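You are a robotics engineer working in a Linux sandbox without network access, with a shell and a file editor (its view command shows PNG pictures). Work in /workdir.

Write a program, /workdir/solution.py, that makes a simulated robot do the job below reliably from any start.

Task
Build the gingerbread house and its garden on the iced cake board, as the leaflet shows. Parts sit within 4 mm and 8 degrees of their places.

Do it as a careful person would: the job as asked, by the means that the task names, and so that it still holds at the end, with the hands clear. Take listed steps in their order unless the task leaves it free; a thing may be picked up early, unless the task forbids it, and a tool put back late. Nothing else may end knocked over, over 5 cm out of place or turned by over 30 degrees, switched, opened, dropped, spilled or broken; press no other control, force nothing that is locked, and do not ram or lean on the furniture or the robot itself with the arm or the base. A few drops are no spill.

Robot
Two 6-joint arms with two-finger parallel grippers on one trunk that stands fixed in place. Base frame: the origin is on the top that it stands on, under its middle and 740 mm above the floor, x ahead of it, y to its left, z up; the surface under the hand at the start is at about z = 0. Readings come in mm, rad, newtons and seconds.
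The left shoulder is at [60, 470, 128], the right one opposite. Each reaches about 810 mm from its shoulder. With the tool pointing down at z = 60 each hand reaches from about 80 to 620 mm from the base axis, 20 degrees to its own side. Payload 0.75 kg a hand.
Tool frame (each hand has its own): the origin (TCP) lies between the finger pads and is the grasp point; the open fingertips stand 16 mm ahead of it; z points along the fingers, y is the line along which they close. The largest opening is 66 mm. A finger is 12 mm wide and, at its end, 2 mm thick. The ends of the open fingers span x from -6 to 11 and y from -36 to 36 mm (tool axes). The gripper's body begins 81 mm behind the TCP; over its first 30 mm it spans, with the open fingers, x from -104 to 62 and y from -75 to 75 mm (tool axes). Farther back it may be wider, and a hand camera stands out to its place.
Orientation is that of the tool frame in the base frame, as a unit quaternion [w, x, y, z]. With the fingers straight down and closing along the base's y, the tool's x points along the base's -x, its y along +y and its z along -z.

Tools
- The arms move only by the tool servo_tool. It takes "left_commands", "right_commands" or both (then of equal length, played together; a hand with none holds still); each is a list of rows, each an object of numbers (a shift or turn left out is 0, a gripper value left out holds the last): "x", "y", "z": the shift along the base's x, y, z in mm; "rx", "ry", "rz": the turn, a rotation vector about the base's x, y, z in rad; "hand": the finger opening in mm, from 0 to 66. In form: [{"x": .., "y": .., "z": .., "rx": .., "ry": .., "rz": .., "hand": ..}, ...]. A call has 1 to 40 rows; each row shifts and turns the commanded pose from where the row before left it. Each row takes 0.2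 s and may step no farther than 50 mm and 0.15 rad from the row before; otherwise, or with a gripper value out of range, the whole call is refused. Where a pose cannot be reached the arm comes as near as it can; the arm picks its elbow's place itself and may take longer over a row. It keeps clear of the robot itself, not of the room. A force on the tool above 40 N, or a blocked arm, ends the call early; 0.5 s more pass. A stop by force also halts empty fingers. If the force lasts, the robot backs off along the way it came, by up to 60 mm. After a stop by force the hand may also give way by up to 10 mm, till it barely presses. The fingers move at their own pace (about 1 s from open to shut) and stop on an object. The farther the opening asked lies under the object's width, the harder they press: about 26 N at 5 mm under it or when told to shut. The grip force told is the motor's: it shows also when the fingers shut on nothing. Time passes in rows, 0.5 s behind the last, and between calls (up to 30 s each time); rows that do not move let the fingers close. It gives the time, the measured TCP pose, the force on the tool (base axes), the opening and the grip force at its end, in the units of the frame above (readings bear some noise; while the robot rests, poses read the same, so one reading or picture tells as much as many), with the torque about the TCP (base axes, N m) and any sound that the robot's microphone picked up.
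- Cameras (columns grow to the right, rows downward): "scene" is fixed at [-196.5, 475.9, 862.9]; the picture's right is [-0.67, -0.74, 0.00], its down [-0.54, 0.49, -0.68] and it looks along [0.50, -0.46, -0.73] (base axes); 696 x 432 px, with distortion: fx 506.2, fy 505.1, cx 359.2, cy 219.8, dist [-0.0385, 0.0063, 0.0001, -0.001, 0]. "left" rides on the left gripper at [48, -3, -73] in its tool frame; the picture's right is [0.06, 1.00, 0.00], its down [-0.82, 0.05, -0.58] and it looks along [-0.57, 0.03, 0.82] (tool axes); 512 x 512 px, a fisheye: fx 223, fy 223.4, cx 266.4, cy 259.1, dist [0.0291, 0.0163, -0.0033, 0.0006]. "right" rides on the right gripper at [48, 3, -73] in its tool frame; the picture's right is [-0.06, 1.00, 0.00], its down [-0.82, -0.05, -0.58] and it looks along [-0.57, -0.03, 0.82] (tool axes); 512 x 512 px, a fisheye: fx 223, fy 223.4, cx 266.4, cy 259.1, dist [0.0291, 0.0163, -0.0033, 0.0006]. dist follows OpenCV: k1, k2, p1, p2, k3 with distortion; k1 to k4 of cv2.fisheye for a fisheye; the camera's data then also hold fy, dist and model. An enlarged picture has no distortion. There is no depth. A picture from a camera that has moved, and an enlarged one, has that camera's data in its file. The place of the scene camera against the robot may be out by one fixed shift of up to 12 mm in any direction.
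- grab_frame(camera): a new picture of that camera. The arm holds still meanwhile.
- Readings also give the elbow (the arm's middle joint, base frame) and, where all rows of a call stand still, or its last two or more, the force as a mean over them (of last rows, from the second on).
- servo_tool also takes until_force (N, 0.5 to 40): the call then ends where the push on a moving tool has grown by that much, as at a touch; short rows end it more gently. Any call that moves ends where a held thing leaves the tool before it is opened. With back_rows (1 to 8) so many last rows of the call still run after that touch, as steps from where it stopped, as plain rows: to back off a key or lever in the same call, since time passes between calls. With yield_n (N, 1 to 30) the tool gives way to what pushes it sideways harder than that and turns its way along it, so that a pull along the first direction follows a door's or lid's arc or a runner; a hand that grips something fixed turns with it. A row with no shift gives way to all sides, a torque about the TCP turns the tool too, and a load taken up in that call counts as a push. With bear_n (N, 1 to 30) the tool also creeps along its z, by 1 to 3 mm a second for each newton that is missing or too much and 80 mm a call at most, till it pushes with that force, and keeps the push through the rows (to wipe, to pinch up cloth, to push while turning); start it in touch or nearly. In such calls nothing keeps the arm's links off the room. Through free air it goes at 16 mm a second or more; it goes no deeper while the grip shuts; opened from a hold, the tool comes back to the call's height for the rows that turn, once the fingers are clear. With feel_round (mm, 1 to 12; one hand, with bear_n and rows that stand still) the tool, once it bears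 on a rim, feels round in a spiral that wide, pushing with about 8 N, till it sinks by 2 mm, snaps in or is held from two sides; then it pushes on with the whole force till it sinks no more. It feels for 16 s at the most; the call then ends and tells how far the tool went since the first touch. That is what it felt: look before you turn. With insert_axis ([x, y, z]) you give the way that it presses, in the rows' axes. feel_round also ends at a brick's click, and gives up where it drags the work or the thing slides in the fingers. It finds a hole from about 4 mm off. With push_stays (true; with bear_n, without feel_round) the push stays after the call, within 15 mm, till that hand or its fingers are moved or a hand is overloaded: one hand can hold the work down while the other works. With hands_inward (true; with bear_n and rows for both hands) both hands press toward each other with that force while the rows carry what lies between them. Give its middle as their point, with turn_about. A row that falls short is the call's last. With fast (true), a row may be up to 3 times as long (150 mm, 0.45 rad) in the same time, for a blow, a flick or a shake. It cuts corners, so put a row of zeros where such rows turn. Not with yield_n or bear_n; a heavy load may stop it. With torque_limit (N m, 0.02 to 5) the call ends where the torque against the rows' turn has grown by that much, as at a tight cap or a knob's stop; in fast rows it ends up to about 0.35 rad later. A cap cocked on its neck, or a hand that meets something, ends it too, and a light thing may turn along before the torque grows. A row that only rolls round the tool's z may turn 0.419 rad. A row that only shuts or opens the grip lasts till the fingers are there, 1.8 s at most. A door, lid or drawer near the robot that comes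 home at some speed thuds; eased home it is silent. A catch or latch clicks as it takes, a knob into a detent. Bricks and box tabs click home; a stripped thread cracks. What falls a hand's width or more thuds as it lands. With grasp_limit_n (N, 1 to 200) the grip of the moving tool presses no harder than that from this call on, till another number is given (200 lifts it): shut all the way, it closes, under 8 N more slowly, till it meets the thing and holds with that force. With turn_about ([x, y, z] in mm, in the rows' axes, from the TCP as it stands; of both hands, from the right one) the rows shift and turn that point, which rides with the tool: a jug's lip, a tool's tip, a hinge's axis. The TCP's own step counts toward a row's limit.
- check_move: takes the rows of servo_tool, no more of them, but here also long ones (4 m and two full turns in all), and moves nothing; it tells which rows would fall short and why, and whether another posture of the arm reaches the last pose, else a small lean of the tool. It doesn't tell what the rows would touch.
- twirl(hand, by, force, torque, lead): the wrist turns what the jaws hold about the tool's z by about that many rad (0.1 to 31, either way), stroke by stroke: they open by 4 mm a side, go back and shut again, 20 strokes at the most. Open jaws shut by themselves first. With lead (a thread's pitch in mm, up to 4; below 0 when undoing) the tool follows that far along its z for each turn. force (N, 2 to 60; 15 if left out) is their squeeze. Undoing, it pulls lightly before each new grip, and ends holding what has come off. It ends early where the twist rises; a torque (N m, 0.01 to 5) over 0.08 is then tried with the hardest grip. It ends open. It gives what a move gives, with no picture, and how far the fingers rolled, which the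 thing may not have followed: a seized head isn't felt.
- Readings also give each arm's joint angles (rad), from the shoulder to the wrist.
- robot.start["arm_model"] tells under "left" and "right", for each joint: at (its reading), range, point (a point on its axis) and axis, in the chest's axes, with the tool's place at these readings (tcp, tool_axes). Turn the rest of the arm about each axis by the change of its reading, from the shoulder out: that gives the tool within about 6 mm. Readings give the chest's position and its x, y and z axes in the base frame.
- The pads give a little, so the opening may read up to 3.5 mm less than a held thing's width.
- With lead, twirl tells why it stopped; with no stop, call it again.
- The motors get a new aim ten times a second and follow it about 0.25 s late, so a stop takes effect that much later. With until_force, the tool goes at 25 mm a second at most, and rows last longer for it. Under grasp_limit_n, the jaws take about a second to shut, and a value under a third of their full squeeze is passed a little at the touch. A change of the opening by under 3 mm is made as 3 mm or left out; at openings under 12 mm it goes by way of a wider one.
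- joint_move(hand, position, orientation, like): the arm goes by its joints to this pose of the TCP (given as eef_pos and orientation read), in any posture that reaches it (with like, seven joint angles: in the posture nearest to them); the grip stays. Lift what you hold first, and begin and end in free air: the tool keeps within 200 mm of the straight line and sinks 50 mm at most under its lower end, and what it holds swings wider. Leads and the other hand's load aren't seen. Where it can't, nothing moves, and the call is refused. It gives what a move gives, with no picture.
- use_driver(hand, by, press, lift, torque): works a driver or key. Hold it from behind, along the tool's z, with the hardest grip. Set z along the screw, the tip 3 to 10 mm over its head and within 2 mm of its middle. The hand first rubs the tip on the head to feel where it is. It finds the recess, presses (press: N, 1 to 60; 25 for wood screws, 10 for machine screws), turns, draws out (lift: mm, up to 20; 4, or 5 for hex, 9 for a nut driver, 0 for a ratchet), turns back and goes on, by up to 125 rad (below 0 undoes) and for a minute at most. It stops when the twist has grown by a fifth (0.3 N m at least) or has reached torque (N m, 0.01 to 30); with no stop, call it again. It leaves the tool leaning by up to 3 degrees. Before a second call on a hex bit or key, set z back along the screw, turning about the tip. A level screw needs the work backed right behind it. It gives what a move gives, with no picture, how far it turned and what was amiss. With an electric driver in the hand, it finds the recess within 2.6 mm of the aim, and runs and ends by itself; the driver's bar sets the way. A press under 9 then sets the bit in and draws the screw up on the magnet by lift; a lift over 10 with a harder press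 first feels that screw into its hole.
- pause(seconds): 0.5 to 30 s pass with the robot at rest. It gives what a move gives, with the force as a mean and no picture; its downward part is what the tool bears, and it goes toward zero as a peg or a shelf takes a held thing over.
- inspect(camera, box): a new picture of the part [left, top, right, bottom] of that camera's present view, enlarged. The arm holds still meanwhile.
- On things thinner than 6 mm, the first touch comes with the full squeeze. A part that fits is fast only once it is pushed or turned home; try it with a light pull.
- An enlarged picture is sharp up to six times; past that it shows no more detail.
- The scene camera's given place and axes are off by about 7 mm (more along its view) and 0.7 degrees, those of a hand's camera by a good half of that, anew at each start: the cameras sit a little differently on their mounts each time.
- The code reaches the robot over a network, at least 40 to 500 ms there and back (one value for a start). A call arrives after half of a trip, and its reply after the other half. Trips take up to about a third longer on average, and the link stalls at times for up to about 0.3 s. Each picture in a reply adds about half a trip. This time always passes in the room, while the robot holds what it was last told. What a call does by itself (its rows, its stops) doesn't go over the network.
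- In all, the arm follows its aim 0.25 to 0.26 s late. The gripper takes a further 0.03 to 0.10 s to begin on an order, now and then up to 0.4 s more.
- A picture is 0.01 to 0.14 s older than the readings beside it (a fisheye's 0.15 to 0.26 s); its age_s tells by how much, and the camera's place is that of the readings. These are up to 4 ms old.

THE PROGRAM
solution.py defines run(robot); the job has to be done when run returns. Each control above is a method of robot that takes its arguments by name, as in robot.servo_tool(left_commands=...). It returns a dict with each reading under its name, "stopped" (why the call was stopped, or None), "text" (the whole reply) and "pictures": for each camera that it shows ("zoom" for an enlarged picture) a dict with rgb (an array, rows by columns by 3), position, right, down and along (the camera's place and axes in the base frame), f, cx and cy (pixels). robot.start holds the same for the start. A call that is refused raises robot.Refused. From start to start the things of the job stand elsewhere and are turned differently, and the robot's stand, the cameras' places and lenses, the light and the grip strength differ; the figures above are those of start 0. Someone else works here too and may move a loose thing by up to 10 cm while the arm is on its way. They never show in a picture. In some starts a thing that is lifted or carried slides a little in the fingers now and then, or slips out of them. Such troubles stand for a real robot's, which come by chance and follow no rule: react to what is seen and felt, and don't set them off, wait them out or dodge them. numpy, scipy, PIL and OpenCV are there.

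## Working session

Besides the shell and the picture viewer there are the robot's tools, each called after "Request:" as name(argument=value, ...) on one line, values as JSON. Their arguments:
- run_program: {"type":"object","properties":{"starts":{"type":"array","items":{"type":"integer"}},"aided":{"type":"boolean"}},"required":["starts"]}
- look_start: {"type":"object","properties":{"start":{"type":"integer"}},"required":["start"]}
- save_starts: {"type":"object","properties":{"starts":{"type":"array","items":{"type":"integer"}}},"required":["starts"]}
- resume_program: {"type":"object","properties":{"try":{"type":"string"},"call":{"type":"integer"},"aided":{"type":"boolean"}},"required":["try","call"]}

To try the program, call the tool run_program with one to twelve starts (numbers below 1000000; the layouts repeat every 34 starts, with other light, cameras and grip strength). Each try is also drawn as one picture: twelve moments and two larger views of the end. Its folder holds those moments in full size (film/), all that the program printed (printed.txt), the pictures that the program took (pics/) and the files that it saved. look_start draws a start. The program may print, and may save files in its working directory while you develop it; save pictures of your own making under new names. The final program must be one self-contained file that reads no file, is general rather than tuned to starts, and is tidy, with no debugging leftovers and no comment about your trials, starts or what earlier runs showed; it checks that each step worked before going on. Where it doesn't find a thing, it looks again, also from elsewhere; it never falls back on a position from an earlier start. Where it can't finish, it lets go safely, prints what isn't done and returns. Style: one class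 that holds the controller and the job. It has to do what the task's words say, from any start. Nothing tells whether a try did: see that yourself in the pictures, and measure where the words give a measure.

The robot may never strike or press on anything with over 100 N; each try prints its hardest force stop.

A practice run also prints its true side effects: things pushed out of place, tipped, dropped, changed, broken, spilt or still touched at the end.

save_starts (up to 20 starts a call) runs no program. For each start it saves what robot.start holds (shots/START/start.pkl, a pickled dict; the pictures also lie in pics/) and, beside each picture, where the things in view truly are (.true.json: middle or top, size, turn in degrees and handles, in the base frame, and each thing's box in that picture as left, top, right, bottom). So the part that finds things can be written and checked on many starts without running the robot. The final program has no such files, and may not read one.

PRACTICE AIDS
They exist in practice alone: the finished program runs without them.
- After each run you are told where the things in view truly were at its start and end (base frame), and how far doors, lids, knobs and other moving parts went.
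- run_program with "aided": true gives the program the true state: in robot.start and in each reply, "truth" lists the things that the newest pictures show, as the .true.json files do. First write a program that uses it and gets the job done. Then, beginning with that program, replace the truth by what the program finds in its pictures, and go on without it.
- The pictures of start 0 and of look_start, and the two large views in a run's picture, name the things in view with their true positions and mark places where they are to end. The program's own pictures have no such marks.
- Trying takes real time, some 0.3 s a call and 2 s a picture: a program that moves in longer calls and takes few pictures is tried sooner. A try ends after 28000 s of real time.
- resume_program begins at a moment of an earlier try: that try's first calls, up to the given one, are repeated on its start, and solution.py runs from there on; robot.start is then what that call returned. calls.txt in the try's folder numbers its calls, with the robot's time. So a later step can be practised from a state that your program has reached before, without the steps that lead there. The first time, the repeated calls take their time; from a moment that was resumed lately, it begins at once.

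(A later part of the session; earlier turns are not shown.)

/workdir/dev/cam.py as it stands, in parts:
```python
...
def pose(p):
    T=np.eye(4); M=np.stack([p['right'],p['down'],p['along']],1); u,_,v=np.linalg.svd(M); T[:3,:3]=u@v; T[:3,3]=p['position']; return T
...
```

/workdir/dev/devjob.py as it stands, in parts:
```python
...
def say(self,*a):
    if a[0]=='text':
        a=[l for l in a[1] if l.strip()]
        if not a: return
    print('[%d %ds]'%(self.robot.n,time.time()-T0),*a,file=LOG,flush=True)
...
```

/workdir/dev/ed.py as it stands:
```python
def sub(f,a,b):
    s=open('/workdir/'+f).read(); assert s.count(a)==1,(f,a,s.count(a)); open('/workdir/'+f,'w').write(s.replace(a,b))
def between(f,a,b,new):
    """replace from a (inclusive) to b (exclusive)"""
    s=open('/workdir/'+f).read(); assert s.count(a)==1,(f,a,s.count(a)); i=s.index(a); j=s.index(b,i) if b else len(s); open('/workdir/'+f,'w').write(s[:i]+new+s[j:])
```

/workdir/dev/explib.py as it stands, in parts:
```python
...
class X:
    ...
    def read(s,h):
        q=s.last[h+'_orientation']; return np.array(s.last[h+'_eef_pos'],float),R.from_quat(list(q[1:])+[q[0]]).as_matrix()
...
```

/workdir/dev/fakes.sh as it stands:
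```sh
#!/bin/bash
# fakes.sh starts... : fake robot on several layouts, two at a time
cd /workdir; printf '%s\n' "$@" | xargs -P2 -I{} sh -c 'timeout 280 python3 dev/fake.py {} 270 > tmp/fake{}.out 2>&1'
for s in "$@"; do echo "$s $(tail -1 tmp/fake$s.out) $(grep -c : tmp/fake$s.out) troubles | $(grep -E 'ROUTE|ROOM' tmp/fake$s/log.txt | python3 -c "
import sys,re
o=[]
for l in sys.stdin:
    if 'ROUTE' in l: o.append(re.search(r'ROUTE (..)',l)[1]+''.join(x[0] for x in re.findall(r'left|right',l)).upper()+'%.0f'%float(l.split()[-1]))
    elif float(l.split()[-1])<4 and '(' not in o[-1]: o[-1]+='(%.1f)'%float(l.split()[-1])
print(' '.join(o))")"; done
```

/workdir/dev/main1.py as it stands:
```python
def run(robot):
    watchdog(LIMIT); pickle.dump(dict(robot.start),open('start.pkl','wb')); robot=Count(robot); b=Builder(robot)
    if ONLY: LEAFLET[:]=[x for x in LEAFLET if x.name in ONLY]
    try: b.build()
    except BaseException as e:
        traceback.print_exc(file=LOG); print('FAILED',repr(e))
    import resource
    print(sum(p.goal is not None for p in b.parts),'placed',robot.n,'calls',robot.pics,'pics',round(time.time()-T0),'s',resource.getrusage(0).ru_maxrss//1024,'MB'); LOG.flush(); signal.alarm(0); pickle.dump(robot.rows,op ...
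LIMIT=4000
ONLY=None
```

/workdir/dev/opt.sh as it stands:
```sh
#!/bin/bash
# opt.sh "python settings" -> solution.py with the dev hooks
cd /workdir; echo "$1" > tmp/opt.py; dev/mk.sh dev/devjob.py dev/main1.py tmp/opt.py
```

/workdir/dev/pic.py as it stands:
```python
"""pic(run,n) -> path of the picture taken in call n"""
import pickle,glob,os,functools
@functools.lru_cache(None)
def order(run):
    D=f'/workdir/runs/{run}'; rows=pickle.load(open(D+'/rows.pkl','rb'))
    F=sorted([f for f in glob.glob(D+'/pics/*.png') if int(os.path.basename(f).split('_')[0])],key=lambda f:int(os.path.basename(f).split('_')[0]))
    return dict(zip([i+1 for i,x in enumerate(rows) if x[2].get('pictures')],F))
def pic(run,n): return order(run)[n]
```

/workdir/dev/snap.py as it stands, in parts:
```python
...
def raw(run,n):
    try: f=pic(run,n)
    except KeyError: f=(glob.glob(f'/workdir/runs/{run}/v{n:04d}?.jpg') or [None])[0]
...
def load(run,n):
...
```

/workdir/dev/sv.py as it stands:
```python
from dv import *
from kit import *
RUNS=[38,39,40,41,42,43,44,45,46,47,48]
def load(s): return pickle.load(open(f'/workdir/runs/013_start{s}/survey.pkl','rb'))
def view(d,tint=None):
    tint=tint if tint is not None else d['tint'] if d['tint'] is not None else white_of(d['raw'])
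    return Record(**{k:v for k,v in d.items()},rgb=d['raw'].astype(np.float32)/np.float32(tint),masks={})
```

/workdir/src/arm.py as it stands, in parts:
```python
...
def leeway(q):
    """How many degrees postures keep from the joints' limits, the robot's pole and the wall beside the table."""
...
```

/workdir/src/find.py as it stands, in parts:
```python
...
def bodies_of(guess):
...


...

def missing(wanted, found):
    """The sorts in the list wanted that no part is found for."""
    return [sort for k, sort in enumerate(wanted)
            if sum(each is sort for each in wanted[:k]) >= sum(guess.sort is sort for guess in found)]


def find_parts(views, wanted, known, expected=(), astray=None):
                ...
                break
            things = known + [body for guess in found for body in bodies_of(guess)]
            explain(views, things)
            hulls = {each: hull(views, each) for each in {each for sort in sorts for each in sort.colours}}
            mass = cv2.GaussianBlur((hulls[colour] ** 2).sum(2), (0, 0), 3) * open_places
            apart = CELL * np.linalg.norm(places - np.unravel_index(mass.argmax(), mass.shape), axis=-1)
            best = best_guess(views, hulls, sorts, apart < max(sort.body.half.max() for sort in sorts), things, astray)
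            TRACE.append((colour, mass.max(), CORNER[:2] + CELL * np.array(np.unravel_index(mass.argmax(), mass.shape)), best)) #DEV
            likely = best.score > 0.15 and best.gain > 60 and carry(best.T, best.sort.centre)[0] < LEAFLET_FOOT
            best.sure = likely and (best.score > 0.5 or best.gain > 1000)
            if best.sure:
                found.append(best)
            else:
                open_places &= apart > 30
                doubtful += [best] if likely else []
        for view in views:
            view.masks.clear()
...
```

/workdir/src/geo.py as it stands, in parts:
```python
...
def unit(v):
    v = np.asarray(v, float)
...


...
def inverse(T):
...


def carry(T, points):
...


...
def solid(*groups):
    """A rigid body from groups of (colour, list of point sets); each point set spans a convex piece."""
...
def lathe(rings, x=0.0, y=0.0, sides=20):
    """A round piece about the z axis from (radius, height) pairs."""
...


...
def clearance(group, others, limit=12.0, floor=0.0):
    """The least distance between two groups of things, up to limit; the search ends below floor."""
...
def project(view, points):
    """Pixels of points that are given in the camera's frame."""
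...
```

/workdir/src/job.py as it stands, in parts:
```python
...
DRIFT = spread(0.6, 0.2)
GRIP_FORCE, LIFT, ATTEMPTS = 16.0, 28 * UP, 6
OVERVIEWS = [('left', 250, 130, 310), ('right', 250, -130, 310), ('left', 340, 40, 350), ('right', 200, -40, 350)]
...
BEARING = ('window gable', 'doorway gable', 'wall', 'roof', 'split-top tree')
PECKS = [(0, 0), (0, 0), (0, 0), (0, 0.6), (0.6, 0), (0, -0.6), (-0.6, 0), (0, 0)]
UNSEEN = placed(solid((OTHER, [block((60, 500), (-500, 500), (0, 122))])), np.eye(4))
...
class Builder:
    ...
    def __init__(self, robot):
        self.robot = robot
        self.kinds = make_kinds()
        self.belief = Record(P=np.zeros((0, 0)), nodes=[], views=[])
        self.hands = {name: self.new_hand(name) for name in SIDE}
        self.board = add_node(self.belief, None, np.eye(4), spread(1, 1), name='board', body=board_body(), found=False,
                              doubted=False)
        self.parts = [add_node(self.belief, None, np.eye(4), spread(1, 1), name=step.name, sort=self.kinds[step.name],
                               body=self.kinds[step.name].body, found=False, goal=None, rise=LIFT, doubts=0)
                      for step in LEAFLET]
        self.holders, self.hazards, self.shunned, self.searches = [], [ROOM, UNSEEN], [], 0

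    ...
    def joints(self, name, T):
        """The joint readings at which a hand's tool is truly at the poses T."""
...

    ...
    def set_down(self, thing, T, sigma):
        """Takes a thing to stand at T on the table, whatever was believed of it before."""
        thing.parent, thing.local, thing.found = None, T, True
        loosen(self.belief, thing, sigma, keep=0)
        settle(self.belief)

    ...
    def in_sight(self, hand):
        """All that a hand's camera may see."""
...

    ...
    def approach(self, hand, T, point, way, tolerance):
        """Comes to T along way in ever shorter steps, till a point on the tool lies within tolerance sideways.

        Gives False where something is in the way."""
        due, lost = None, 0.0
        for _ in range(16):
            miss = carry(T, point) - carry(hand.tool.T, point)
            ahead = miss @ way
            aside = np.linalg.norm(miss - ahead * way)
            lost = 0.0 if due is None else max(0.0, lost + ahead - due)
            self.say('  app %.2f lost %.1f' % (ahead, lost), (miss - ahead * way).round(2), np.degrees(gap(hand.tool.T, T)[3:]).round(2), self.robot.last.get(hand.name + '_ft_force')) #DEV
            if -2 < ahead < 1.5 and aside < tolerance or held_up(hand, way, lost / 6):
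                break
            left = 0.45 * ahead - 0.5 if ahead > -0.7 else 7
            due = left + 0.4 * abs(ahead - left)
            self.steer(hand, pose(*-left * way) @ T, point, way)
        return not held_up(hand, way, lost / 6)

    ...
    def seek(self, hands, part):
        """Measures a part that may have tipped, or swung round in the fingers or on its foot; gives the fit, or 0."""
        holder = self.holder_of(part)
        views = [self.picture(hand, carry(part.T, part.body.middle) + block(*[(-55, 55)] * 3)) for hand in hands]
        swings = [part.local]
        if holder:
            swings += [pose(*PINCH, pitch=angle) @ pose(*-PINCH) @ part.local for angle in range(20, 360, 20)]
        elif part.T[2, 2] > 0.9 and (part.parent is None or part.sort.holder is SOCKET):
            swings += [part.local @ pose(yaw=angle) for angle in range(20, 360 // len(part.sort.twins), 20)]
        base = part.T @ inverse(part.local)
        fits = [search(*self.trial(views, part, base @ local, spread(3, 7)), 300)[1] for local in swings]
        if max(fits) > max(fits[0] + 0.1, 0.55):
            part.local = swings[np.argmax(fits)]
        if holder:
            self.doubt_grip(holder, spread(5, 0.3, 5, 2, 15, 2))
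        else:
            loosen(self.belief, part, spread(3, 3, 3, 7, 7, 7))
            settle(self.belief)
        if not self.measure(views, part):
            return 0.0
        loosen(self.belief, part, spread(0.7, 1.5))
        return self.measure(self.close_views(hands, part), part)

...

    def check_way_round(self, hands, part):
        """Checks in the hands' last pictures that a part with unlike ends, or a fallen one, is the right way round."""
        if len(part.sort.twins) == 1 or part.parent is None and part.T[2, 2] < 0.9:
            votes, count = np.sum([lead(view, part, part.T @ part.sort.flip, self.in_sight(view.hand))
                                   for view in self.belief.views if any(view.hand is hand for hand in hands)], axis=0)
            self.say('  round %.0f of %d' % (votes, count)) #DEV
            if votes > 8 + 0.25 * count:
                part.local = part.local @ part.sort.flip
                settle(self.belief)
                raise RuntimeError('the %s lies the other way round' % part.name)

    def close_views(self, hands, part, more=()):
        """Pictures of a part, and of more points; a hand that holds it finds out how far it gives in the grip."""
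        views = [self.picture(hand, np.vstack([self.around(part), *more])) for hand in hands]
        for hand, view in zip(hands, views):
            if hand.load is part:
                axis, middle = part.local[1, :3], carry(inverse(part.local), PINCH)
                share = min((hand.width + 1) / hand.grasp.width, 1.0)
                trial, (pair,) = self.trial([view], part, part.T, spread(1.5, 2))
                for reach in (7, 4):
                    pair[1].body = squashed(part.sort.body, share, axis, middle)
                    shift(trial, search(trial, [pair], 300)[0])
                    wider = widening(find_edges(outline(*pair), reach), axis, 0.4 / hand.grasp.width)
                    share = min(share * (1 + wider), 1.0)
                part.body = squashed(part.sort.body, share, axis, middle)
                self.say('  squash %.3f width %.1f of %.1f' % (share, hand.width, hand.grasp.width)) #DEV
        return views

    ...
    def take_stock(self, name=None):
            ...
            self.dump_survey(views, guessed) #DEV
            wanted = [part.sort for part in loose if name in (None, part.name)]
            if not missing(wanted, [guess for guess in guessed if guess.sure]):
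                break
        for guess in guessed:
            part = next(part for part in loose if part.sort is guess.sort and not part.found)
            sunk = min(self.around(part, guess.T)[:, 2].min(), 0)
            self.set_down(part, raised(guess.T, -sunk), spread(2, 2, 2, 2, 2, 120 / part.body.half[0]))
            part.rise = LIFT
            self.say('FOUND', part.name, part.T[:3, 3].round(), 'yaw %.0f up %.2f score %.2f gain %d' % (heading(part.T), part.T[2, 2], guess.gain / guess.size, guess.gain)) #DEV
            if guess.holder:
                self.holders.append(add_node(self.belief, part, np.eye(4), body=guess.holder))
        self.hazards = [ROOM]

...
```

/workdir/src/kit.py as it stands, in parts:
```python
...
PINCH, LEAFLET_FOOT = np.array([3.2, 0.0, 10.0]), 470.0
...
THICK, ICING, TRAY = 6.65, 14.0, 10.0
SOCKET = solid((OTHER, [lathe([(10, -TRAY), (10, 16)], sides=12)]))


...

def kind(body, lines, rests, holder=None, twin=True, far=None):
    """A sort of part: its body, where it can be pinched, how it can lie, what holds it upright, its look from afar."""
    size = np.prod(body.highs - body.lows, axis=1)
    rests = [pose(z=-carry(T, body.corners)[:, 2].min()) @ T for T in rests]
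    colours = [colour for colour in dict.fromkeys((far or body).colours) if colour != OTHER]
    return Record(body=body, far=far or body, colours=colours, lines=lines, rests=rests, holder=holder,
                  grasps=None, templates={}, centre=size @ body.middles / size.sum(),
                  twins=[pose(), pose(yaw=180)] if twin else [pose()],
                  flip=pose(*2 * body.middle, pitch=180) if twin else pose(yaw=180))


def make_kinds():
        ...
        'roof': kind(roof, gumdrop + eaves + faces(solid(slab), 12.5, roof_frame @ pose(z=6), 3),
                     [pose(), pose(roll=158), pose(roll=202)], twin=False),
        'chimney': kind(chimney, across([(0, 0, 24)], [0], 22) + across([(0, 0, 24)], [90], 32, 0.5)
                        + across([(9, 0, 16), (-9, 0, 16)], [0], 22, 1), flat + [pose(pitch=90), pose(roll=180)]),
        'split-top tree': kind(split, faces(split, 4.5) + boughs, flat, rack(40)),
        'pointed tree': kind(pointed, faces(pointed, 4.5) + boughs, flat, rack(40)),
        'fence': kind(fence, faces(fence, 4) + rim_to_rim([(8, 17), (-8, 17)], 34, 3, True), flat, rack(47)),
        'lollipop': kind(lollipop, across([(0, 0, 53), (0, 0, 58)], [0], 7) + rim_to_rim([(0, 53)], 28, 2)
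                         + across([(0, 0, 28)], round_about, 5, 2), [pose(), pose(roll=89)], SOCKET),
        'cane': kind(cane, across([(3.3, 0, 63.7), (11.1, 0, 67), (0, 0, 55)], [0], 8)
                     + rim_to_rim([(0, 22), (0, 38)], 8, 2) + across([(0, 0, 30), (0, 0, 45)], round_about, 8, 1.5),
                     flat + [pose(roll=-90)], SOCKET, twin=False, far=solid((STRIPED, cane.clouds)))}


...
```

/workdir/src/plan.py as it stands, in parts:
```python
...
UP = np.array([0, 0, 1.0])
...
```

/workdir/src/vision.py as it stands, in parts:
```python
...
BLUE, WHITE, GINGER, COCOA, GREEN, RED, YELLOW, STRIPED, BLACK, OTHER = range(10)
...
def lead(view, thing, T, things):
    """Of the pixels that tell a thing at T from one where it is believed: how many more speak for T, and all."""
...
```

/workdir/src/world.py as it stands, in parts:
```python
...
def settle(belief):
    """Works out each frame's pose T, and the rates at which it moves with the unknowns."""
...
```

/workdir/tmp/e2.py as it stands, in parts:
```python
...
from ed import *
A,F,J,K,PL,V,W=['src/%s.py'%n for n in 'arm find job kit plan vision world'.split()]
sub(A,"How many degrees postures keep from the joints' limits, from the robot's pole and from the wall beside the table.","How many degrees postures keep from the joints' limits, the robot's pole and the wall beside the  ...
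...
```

```bash
cd /workdir/dev && cat > /workdir/tmp/s4.py <<'P'
import sys,re; sys.path[:0]=['/workdir/dev']
from snap import *
ims=[]
for run in sorted(glob.glob('/workdir/runs/02[12]_start*')):
    log=open(run+'/log.txt').read().split('\n')
    for i,l in enumerate(log):
        if 'ROUTE cane' in l or 'ROUTE lolli' in l:
            d=[float(x) for x in re.findall(r'array\(\[(.*?)\]',l)[1].split(',')]; p=re.findall(r'array\(\[(.*?)\]',l)[0]
            l2=next(l for l in log[i:] if ' see ' in l); n=int(l2[1:].split()[0]); h=l2.split('see ')[1][0]
            try: b=load(os.path.basename(run),n)
            except Exception as e: continue
            v=[v for v in b.belief.views if v.hand.name[0]==h][0]
            hd=min([x for x in b.holders if x.body is SOCKET],key=lambda x:np.linalg.norm(x.T[:3,3]-v.hand.tool.T[:3,3]))
            e=unit(v.T[:3,3]-carry(hd.T,(0,0,22)))
            im=np.ascontiguousarray(v.raw[:,:,::-1])
            for z,c in ((20,(255,0,0)),(26,(0,0,255))):
                for q in project(v,carry(inverse(v.T)@hd.T,lathe([(13 if 'cane' in l else 11.5,z)],sides=40))): cv2.circle(im,tuple(int(a) for a in np.clip(q,-9,999)),2,c,-1)
            if v.raw.any(): ims.append((e[2],run[-3:],n,p,d,im))
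ims.sort(key=lambda x:x[0]); print([x[:5] for x in ims[:6]])
I=[cv2.resize(x[5],(440,440),interpolation=cv2.INTER_AREA) for x in ims[:6]]
cv2.imwrite('/workdir/tmp/a.png',np.vstack([np.hstack(I[:3]),np.hstack(I[3:])]))
P
python3 /workdir/tmp/s4.py
```

```text
[(0.758308123216474, '138', 938, ' 0.,  0., 58.', [-0.5, 0.0, -0.87]), (0.8604258331914727, '144', 1063, '-0.,  0., 53.', [0.26, 0.0, -0.97]), (0.8624690853875476, '178', 1040, '-0.,  0., 53.', [0.26, 0.0, -0.97]), (0.872431819578553, '181', 1227, '-0.,  0., 53.', [0.26, 0.0, -0.97]), (0.8734537574198766, '177', 1037, '-0.,  0., 53.', [0.26, 0.0, -0.97]), (0.874660269342952, '184', 1229, '-0.,  0., 53.', [0.26, 0.0, -0.97])]
```

View /workdir/tmp/a.png

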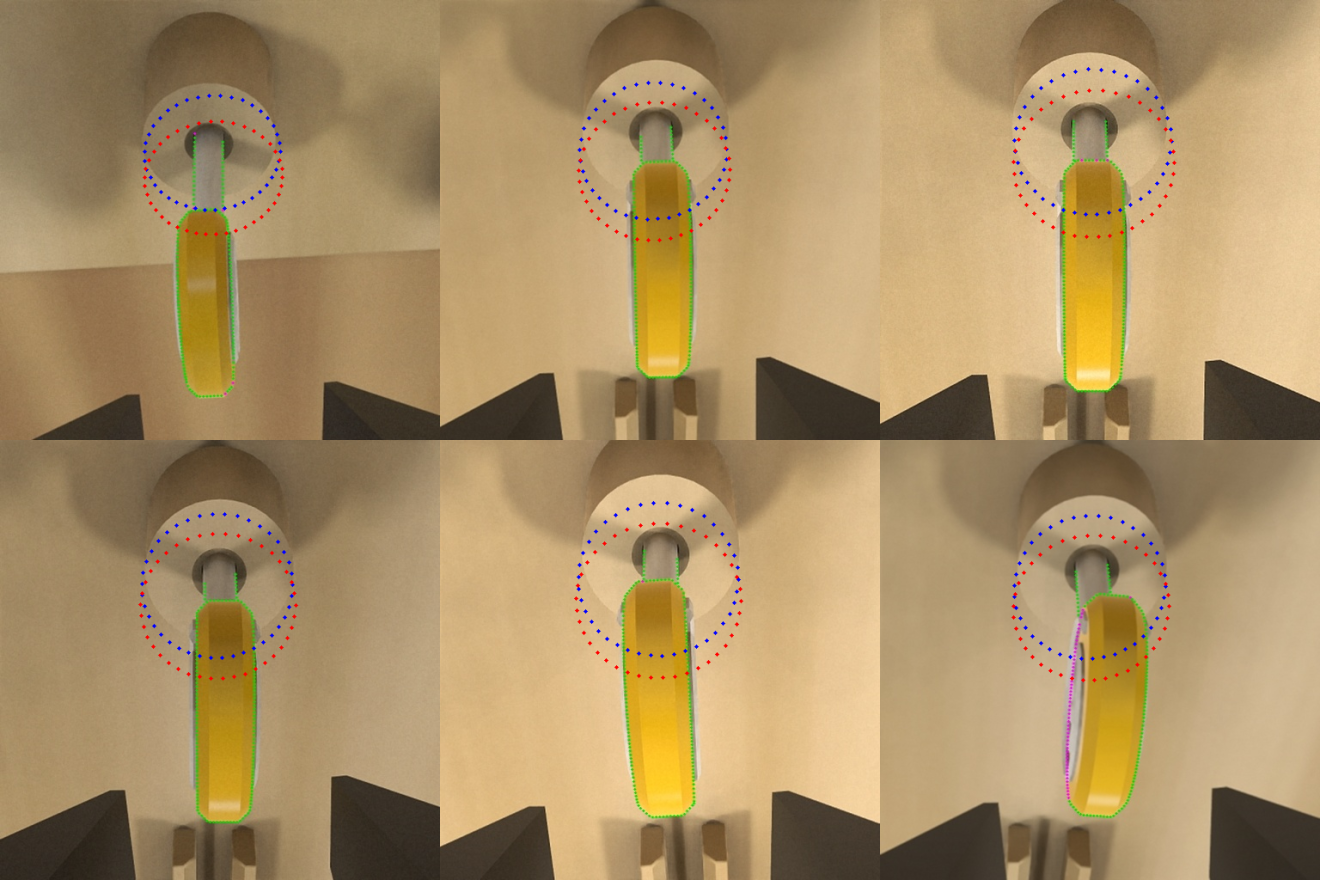

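```bash
cd /workdir && grep -H " round " runs/0{17,18,20,21,22}*/log.txt | awk '$4>0' | sed 's/runs\///; s/_start/-/; s/\/log.txt:\[/ /; s/ [0-9]*s\] *round//' | tr '\n' ';'; echo; echo; awk '/^\[(22[0-9]|2[3-9][0-9]|30[0-9]) /' runs/022_start181/log.txt | grep -v "squash\| board q\|  app" | sed 's/ [0-9]*s\]//; s/  */ /g' | cut -c1-190
```

```text
017-50 298 651s] TROUBLE cane the cane has swung round in the hand;017-50/log.txt:RuntimeError: the cane has swung round in the hand;018-69 1016 4 of 7;018-69 1066 30 of 151;018-69 1108 38 of 261;018-69 1108 2316s] TROUBLE roof the roof has swung round in the hand;018-69/log.txt:RuntimeError: the roof has swung round in the hand;018-72 527 1 of 28;018-75 1089 1948s] TROUBLE cane the fingers do not get round the cane;018-75/log.txt:    raise RuntimeError('the fingers do not get round the %s' % part.name);018-75/log.txt:RuntimeError: the fingers do not get round the cane;018-75 1186 2077s] TROUBLE cane the fingers do not get round the cane;018-75/log.txt:    raise RuntimeError('the fingers do not get round the %s' % part.name);018-75/log.txt:RuntimeError: the fingers do not get round the cane;018-79 413 1 of 9;018-81 572 7 of 7;020-102 763 1938s] TROUBLE wall the wall has swung round in the hand;020-102/log.txt:RuntimeError: the wall has swung round in the hand;020-102 1130 2 of 23;020-103 598 1359s] TROUBLE pointed tree the pointed tree has swung round in the hand;020-103/log.txt:RuntimeError: the pointed tree has swung round in the hand;020-105 1036 3 of 10;020-105 1251 25 of 43;020-105 1258 21 of 46;020-105 1264 6 of 16;020-105 1287 3 of 7;021-154 455 4 of 6;022-170 506 4 of 31;022-177 499 2 of 47;022-177 502 7 of 9;022-177 517 14 of 14;022-177 519 2 of 14;022-177 522 251 of 348;022-177 527 9 of 17;022-177 1100 2330s] TROUBLE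 cane the fingers do not get round the cane;022-177/log.txt:    raise RuntimeError('the fingers do not get round the %s' % part.name);022-177/log.txt:RuntimeError: the fingers do not get round the cane;022-177 1227 2632s] TROUBLE cane the fingers do not get round the cane;022-177/log.txt:    raise RuntimeError('the fingers do not get round the %s' % part.name);022-177/log.txt:RuntimeError: the fingers do not get round the cane;022-184 581 35 of 82;022-184 587 3 of 65;022-184 632 28 of 28;

[222 see lr window gable q0.65 ['21/26 0.46', '84/93 0.68'] moved [ 0. -0. 0.] [-0. 0. -0.] 
[222 see lr doorway gable q0.63 ['38/44 0.18', '133/161 0.60'] moved [ 0.1 0. -0. ] [-0. 0. -0.] 
[222 see lr wall q0.70 ['49/63 0.22', '213/219 0.20'] moved [ 1.2 -1.6 -1.2] [-1. -1. 0.1] 
[222 ROOM wall 3.769774261204959
[232 TROUBLE wall a move was stopped: stopped in row 5 (left hand): the held thing left the tool; the commanded pose is now the measured one
[236 way left 1 [ 17. -14. 98. -0. 96. 17.]
[237 way right 1 [ 56. 14. 92. 10. 58. -157.]
[239 way left 1 [ 41. 10. 109. 55. 41. -93.]
[242 see rl window gable q0.45 ['23/81 1.39', '43/118 1.95'] moved [ 0.2 0. -0. ] [ 0. -0. -0.] 
[242 see rl doorway gable q0.56 ['67/131 0.25', '78/179 0.57'] moved [0.6 0.1 0. ] [-0. 0. -0.2] 
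[242 see rl wall q0.45 ['58/126 0.16', '18/116 0.98'] moved [ 0.3 -0.8 9.1] [-0.7 -2.6 -0.1] 
[244 see rl wall q0.53 ['23/42 0.15', '15/73 0.13'] moved [-0.4 -1.6 10.6] [-0.4 -0.4 0.5] 
[246 see rl wall q0.47 ['55/117 0.05', '19/108 0.05'] moved [-0.2 -0. 0.4] [-0.3 -0.1 -0. ] 
[246 EXAMINED wall 2 True miss 9.64 mm 2.74 deg
[246 ROUTE wall [('right', array([-6., 0., 46.]), array([ 0., 0., -1.]))] 3.649412778335013
[246 way left 1 [ 17. -14. 98. -0. 96. 17.]
[248 way right 1 [ 59. 36. 57. -1. 84. -123.]
[250 see r wall q0.23 [] moved [0. 0. 0.] [0. 0. 0.] 
[251 see r wall q0.48 ['58/100 0.08'] moved [ 1.6 -1.3 2.7] [ 9.1 -3.6 2.2] 
[252 see r wall q0.56 ['90/158 0.11'] moved [ 0. -0.1 0.3] [-0.1 -0. 0. ] 
[261 see r wall q0.38 [] moved [0. 0. 0.] [0. 0. 0.] 
[262 see r wall q0.48 ['49/92 0.07'] moved [2.7 0.8 0.6] [ 0.7 -3.5 -2.7] 
[263 see r wall q0.48 ['77/157 0.11'] moved [ 0.1 0.1 -0. ] [0.1 0.6 0.1] 
[269 grasped 0.0 7.0 [ 0.01 0.32 -0.09] [0.04 0.11 0.56]
[269 TROUBLE wall the fingers did not shut on the wall
[272 way right 1 [ 58. 17. 86. 8. 61. -123.]
[273 way left 1 [ 41. 10. 109. 55. 41. -93.]
[276 see rl window gable q0.66 ['58/76 0.39', '64/129 1.05'] moved [0.5 0.3 0.1] [ 0. -0. -0.1] 
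[276 see rl doorway gable q0.38 [] moved [0. 0. 0.] [0. 0. 0.] 
[276 see rl wall q0.63 ['58/64 0.08', '49/62 0.07'] moved [-0.4 1.5 -3.1] [-4.6 -0.9 -0. ] 
[276 EXAMINED wall 2 True miss 3.67 mm 4.64 deg
[276 ROUTE wall [('right', array([ 0., 0., 46.]), array([ 0., 0., -1.]))] 3.7049692348374217
[276 way left 1 [ 17. -14. 98. -0. 96. 17.]
[278 way right 2 [59. 43. 48. -2. 91. 57.]
[281 see r wall q0.81 ['74/89 0.31'] moved [ 0.4 1.3 -0.1] [0.2 0. 0.2] 
[295 see r wall q0.75 ['97/124 0.29'] moved [ 0.1 0.3 -0. ] [-0. 0. 0.1] 
[302 grasped 5.5 7.0 [-0.53 -0.26 -1.15] [-0.3 0.17 -0.1 ]
[303 down lost 0.0 h 71.8 [-0.59 -1.26 -0. ] [-0.23 0.09 -0.32] [12.0, 19.0, 0.2]
[304 down lost 0.0 h 68.5 [ 0.14 0. -0. ] [-0.12 -0.02 -0.32] [4.0, 7.5, -6.0]
[305 down lost 0.0 h 60.8 [ 0.46 0.18 -0. ] [-0.24 -0.03 -0.29] [-1.2, 0.9, -6.3]
[306 down lost 0.0 h 53.6 [-0.26 0.27 0. ] [-0.13 0.22 -0.05] [-1.9, -2.8, -6.6]
[307 down lost 0.0 h 46.3 [-0.42 0.05 0. ] [-0.25 0.21 -0.13] [-1.8, -1.7, -6.2]
[308 down lost 0.0 h 42.8 [-0.09 0.74 0. ] [0.1 0.11 0.01] [-0.4, -1.3, -6.5]
[309 down lost 0.0 h 34.6 [ 0.14 0.11 -0. ] [-0.14 0.09 -0.19] [-6.1, -10.4, -5.4]
```

```bash
cd /workdir && awk '/^\[(22[2-9]|23[0-5]) /' runs/022_start181/log.txt | grep "  app\|  down" | sed 's/ [0-9]*s\]//; s/  */ /g' | cut -c1-120; echo;  awk '/^\[(5[2-9][0-9]|6[0-6][0-9]) /' runs/022_start184/log.txt | grep -v "squash\| board q\|  app\|  down\| way \|gable q\|wall q" | sed 's/ [0-9]*s\]//; s/  */ /g; s/array//g' | cut -c1-200
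```

```text
[222 app 12.87 lost 0.0 [ 7.44 -15.15 -0.03] [0.96 1.09 0. ] None
[223 app -0.54 lost 0.0 [ 5.84 -11.87 -0.02] [ 0.76 0.73 -0.43] [-6.7, 12.4, -2.5]
[224 app -7.89 lost 0.0 [ 7.6 -12.19 -0.02] [-0.02 0.16 0.27] [3.5, -8.3, 4.5]
[225 app 4.15 lost 0.0 [ 9.82 -15.75 -0.03] [ 0.21 -0.03 0.38] [3.2, -5.6, -3.7]
[226 app -5.24 lost 0.0 [ 7.09 -14.07 -0.03] [ 0.15 0.17 -0.23] [-6.6, 9.3, -2.5]
[227 app 3.28 lost 0.0 [ 10.61 -15.6 -0.03] [ 0.25 0.08 -0.28] [8.9, -16.7, 2.7]
[228 app -6.96 lost 0.0 [ 7.12 -12.93 -0.02] [0.16 0.07 0.16] [-8.1, 12.1, -3.8]
[229 app 4.46 lost 0.0 [ 9.84 -16.31 -0.03] [ 0.27 -0.02 0.24] [2.6, -6.6, -2.7]
[230 app -6.93 lost 0.0 [ 7.02 -13.02 -0.02] [ 0.05 0.09 -0.14] [-3.9, 7.2, -0.4]
[231 app 1.73 lost 0.0 [ 9.97 -17.38 -0.03] [-0.16 0.08 -0.05] [10.2, -17.7, 0.7]

[528 see lr roof q0.44 ['51/139 1.19', '19/77 0.72'] moved [0.1 1. 1.1] [ 5. 1.5 -1.8] 
[530 see lr roof q0.71 ['95/117 0.14', '20/24 0.41'] moved [0.5 0. 0.5] [-18.9 7.7 -6. ] 
[532 see lr roof q0.68 ['119/149 0.16', '33/44 0.22'] moved [-0.3 0.1 0.3] [0.1 0.5 0.4] 
[532 DOWN 0 True height 5.9 top 9.5
[541 see lr roof q0.66 ['132/166 0.12', '34/38 0.16'] moved [-0. 0. -0.] [-0.4 0.4 -1. ] 
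[541 ROOM roof 8.0
[551 TROUBLE roof a part has slipped out of the fingers
[559 see rl roof q0.75 ['130/187 0.40', '62/87 0.27'] moved [-1.2 -0.5 -0.3] [ 0.2 -0.2 0.3] 
[559 EXAMINED roof 2 True miss 1.11 mm 0.52 deg
[559 ROUTE roof [('left', ([ 0., 0., 14.]), ([-0.13, -0.22, -0.97]))] 1.2518078133872301
[563 see l roof q0.77 ['192/204 0.16'] moved [-0.3 -0.7 -1.5] [0. 0.5 0.6] 
[563 round -214 of 333
[567 see l roof q0.71 ['83/95 0.15'] moved [-0. -0. 0.] [ 0. -0. 0.] 
[571 grasped 15.6 17.4 [-0.34 -0.31 0.76] [0.1 0.26 0.08]
[581 see lr roof q0.65 ['130/150 0.27', '109/170 0.08'] moved [-0.3 -1.2 -0.4] [ 0.4 0.2 -0.5] 
[581 round 35 of 82
[581 ROUTE roof [('left', ([ 0., 0., 15.]), ([ 0.13, 0.22, -0.97]))] 2.372217632286932
[587 see lr roof q0.72 ['135/182 0.28', '83/153 0.28'] moved [-0.3 -0.3 0.1] [ 0.1 0.2 -0.2] 
[587 round 3 of 65
[589 see lr roof q0.58 ['128/180 0.29', '66/138 1.73'] moved [ 0. -0. -0.] [ 0. 0. -0.] 
[591 see lr roof q0.71 ['126/172 0.25', '46/83 0.37'] moved [ 0.2 -0.4 -0.4] [ 0.5 0.3 -0.2] 
[593 see lr roof q0.61 ['124/167 0.28', '73/146 0.84'] moved [ 0.3 -0.2 -0. ] [-0.2 0.4 -0.4] 
[597 see lr roof q0.60 ['129/165 0.31', '82/146 0.25'] moved [-0.1 -0.1 0.1] [ 0. -0. 0.] 
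[597 ROOM roof 8.0
[611 TROUBLE roof a move was stopped: stopped in row 3 (left hand): the held thing left the tool; the commanded pose is now the measured one
[623 see lr roof q0.37 [] moved [0. 0. 0.] [0. 0. 0.] 
[625 see lr roof q0.60 ['109/159 0.16', '53/67 0.27'] moved [ -8.3 -10. 9.6] [-0.4 -0.1 0.1] 
[627 see lr roof q0.66 ['68/105 0.46', '197/243 0.14'] moved [-0.4 0.1 0.2] [ 0.4 0.1 -0. ] 
[627 EXAMINED roof 2 True miss 16.25 mm 0.41 deg
[627 ROUTE roof [('left', ([ 0., 0., 14.]), ([-0. , -0.26, -0.97]))] 1.6354654074854071
[632 see l roof q0.78 ['115/177 0.14'] moved [0.1 0. 0. ] [-0. -0. -0.] 
[632 round 28 of 28
[634 ROUTE roof [('left', ([ 0., 0., 14.]), ([ 0., 0., -1.]))] 2.965879112058423
[637 see l roof q0.82 ['211/227 0.18'] moved [0.1 0.1 0. ] [ 0. -0. -0.] 
[637 round -143 of 143
[642 see l roof q0.83 ['190/200 0.18'] moved [-0. -0. 0.] [-0. -0. 0.] 
[646 grasped 15.6 17.4 [-0.26 0.04 0.85] [-0.05 0.2 0.04]
[656 see lr roof q0.61 ['148/162 0.27', '174/211 0.27'] moved [-0.3 -0.2 -3.5] [ 3.6 -1.8 -1.5] 
[656 round -21 of 25
[658 see lr roof q0.63 ['145/160 0.32', '129/164 0.76'] moved [-0. -0. -0.] [ 0. -0. 0.] 
[666 see lr roof q0.56 ['146/157 0.39', '128/179 0.15'] moved [ 0.1 -0.2 0.1] [0. 0.1 0. ] 
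[668 see lr roof q0.60 ['147/159 0.32', '76/115 0.72'] moved [-0.1 -0.3 0. ] [ 0.6 -0.3 0.6] 
```

```bash
cd /workdir && awk '/^\[(19[0-9]|20[0-9]) /' runs/022_start181/log.txt | grep "wall q\|way\|grasped" | sed 's/ [0-9]*s\]//; s/  */ /g; s/array//g' | cut -c1-160; grep " round " runs/022_start177/log.txt | head -12 | sed 's/ [0-9]*s\]//; s/  */ /g' | tr '\n' ';'; cat > tmp/e4.py <<'P'
import sys; sys.path.insert(0,'/workdir/dev')
from ed import *
A,F,J,K,PL,V,W=['src/%s.py'%n for n in 'arm find job kit plan vision world'.split()]
# sockets
sub(K,"SOCKET = solid((OTHER, [lathe([(10, -TRAY), (10, 16)], sides=12)]))\n","")
sub(K,"def kind(body, lines","""def socket(radius, height):
    return solid((OTHER, [lathe([(radius, -TRAY), (radius, height)], sides=12)]))


def kind(body, lines""")
sub(K,"[pose(), pose(roll=89)], SOCKET),","[pose(), pose(roll=89)], socket(12, 17)),")
sub(K,"flat + [pose(roll=-90)], SOCKET, twin","flat + [pose(roll=-90)], socket(13, 25), twin")
sub(J,"part.sort.holder is SOCKET","part.name in ROUND_FOOTED")
sub(J,"PECKS = [","ROUND_FOOTED = ('lollipop', 'cane')\nPECKS = [")
sub(J,"GRIP_FORCE, LIFT, ATTEMPTS = 16.0, 28 * UP, 6","GRIP_FORCE, ATTEMPTS = 16.0, 8")
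sub(J,"goal=None, rise=LIFT, doubts=0)","goal=None, rise=None, doubts=0)")
sub(J,"            part.rise = LIFT\n","            part.rise = (guess.holder.highs[0, 2] + 16 if guess.holder else 28) * UP\n")
# flips by all the evidence since the part was last lost
sub(J,"        thing.parent, thing.local, thing.found = None, T, True\n","        thing.parent, thing.local, thing.found, thing.votes = None, T, True, np.zeros(2)\n")
sub(J,"            part.local = swings[np.argmax(fits)]\n","            part.local, part.votes = swings[np.argmax(fits)], np.zeros(2)\n")
between(J,"    def check_way_round(self","    def close_views(",'''    def check_way_round(self, hands, part):
        """Checks that a part with unlike ends, or a fallen one, is the right way round.

        The votes of the hands' last pictures add to those of all since the part was last found anew."""
        if len(part.sort.twins) == 1 or part.parent is None and part.T[2, 2] < 0.9:
            for view in self.belief.views:
                if any(view.hand is hand for hand in hands):
                    part.votes += lead(view, part, part.T @ part.sort.flip, self.in_sight(view.hand))
            self.say('  round %.0f of %d' % tuple(part.votes)) #DEV
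            if part.votes[0] > 15 + 0.25 * part.votes[1]:
                part.local, part.votes = part.local @ part.sort.flip, part.votes * (-1, 1)
                settle(self.belief)
                raise RuntimeError('the %s lies the other way round' % part.name)

''')
# reach
sub(J,"""        Gives False where something is in the way.\"\"\"
""","""        Gives False where something is in the way.\"\"\"
        if leeway(self.joints(hand.name, T)) < -4:
            raise RuntimeError('the %s hand does not reach there' % hand.name)
""")
# finds in mid-air
sub(F,"def missing(wanted, found):",'''def can_lie(guess, things):
    """Whether a guessed part lies in front of the leaflet, and low over the table or against some things."""
    low = carry(guess.T, guess.sort.far.corners)[:, 2].min() < 35
    return carry(guess.T, guess.sort.centre)[0] < LEAFLET_FOOT and (low or clearance(bodies_of(guess), things, 8) < 8)


def missing(wanted, found):''')
sub(F,"best.gain > 60 and carry(best.T, best.sort.centre)[0] < LEAFLET_FOOT","best.gain > 60 and can_lie(best, things)")
P
python3 tmp/e4.py; grep -n "LIFT\|SOCKET" src/*.py dev/{fake,devjob,surveys,resurvey,plantest}.py; cat dev/surveys.py
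```

```text
[193 way left 3 [ 65. 47. 32. -17. 95. 61.]
[195 way right 1 [ 24. 12. 107. 69. 67. -112.]
[198 see lr wall q0.39 [] moved [0. 0. 0.] [0. 0. 0.] 
[200 see lr wall q0.68 ['73/100 0.47', '244/268 0.20'] moved [ 11.8 0. -12.3] [ 0.3 -13. -0.1] 
[202 see lr wall q0.71 ['31/46 0.24', '282/314 0.22'] moved [ 0.1 0.2 -0.1] [ 0.2 -0.1 -0.2] 
[204 see lr doorway gable q0.66 ['28/39 0.15', '84/108 0.16'] moved [-0.1 -0. 0. ] [-0. -0. -0.] 
[204 see lr wall q0.71 ['32/46 0.13', '224/248 0.16'] moved [0. 0. 0.] [-0. -0. 0.] 
[424 round -257 of 335;[443 round -17 of 66;[484 round -223 of 334;[499 round 2 of 47;[502 round 7 of 9;[517 round 14 of 14;[519 round 2 of 14;[522 round 251 of 348;[527 round 9 of 17;[530 round -81 of 87;[547 round -29 of 91;[1090 round -1316 of 1569;"""surveys.py pkl... : find_parts again, errors against the truth (true parts matched by name and distance)"""
from sv import *
from find import *
import re
K=make_kinds(); nm={id(v):k for k,v in K.items()}
NAMES={'gingerbread wall':'wall','gingerbread roof':'roof','split-top tree biscuit':'split-top tree','pointed tree biscuit':'pointed tree','gingerbread fence':'fence','candy cane':'cane','chocolate door biscuit':'door'}
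for a in sys.argv[1:]:
    D=pickle.load(open(a,'rb')); n=int(re.search(r'survey(\d+)',a)[1]); d=os.path.dirname(a)
    rows=pickle.load(open(d+'/rows.pkl','rb')); tr={}
    for r in rows[max(0,n-70):n]:
        for t in r[2].get('truth') or []: tr[(t['name'],*np.round(np.array(t['centre'])/20))]=t
    V=[fixed(view(d)) for d in D['views']]
    known=[placed(board_body() if k=='board' else K[k].body,T) for k,T,f in D['things'] if f]
    t=time.time(); want=[K[k] for k,T,f in D['things'] if not f]; F=find_parts(V,want,known); out=[]
    for g in F:
        name=nm[id(g.sort)]; me=carry(g.T,g.sort.body.middle); c=[t for t in tr.values() if NAMES.get(t['name'],t['name'])==name]
        if c:
            t_=min(c,key=lambda t:np.linalg.norm(me-t['centre'])); per=360/len(g.sort.twins)
            e=np.linalg.norm(me-t_['centre']); y=(heading(g.T)-t_['yaw']+90)%180-90
            if e>7 or abs(y)>8 or name in('chimney',): out.append('%s %.0fmm %.0fdeg up%.2f g%d'%(name,e,y,g.T[2,2],g.gain))
        else: out.append('%s ? %s yaw%.0f up%.2f g%d'%(name,me.round(),heading(g.T),g.T[2,2],g.gain))
    print(a.split('/')[-2][-2:],n,'%d/%d %.0fs'%(len(F),len(want),time.time()-t),'; '.join(out),flush=True)
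```

```bash
cd /workdir; cd dev; (python3 surveys.py ../runs/021_start{138,139,141,144}/survey*.pkl > ../tmp/o1.txt 2>&1 &) ; python3 surveys.py ../runs/021_start{146,150,152,154}/survey*.pkl > ../tmp/o2.txt 2>&1; sleep 8; cat ../tmp/o1.txt ../tmp/o2.txt; cd ..; dev/opt.sh "LIMIT=5000; ONLY=None" && time dev/fakes.sh 7 0 13 17
```

```text
38 78 17/17 27s chimney 2mm 1deg up0.96 g1584; door 2mm 9deg up1.00 g517
39 73 17/17 27s chimney ? [ 249. -268.   31.] yaw149 up1.00 g1972; lollipop ? [ 290. -394.   48.] yaw88 up1.00 g224
41 76 17/17 27s door 4mm 11deg up1.00 g580; chimney ? [ 114. -168.   19.] yaw40 up1.00 g1290; lollipop ? [ 287. -397.   47.] yaw91 up1.00 g243
44 76 17/17 27s chimney ? [ 234. -308.   30.] yaw-100 up1.00 g1734; lollipop ? [ 295. -396.   46.] yaw96 up1.00 g198
46 74 17/17 27s chimney ? [ 123. -144.   20.] yaw11 up1.00 g866; door 3mm 13deg up1.00 g326; lollipop ? [ 283. -395.   48.] yaw94 up1.00 g174
50 75 17/17 26s chimney ? [ 240. -249.   31.] yaw29 up1.00 g1740; lollipop ? [ 289. -394.   46.] yaw97 up1.00 g205
52 78 17/17 26s door 6mm 10deg up1.00 g539; chimney ? [ 115. -169.   18.] yaw37 up1.00 g936; lollipop ? [ 281. -394.   46.] yaw96 up1.00 g266
54 74 17/17 25s door 2mm 10deg up1.00 g537; chimney ? [ 204. -257.   30.] yaw-157 up1.00 g1705; lollipop ? [ 288. -395.   46.] yaw97 up1.00 g214
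7 17 placed 1053 calls 257 pics 78 s 374 MB 0 troubles | wiL0 doL0 waL1(3.8) waL1(3.7) doL4 roL2 roLRL15 chR0 spR0 spR0 poR5 poR5 feRL10 feRL11 loR0 caRL10 caRL11
0 17 placed 994 calls 247 pics 81 s 252 MB 0 troubles | wiLR7 doL1 waLR12 waLR13 doR1 roL2 roL3 chR1 spR0 spR0 poR4 poR4 feR1 feR2 loR0 caR0 caR1
13 17 placed 1002 calls 248 pics 82 s 231 MB 0 troubles | wiLR7 doL0 waL2(3.7) waL2 doR2(3.2) roL1 roLRL15 chR0 spR1 spR0 poR4 poR5 feR1 feR5 loR0 caR1 caR2
17 17 placed 950 calls 237 pics 50 s 205 MB 0 troubles | wiL0 doL0 waL1(3.7) waL1(3.6) doR1 roR4 roL5 chR1 spR0 spR0 poR5 poR4 feR1 feR1 loR0 caR0 caR0
real	2m41.553s
user	4m46.973s
sys	0m2.117s
```

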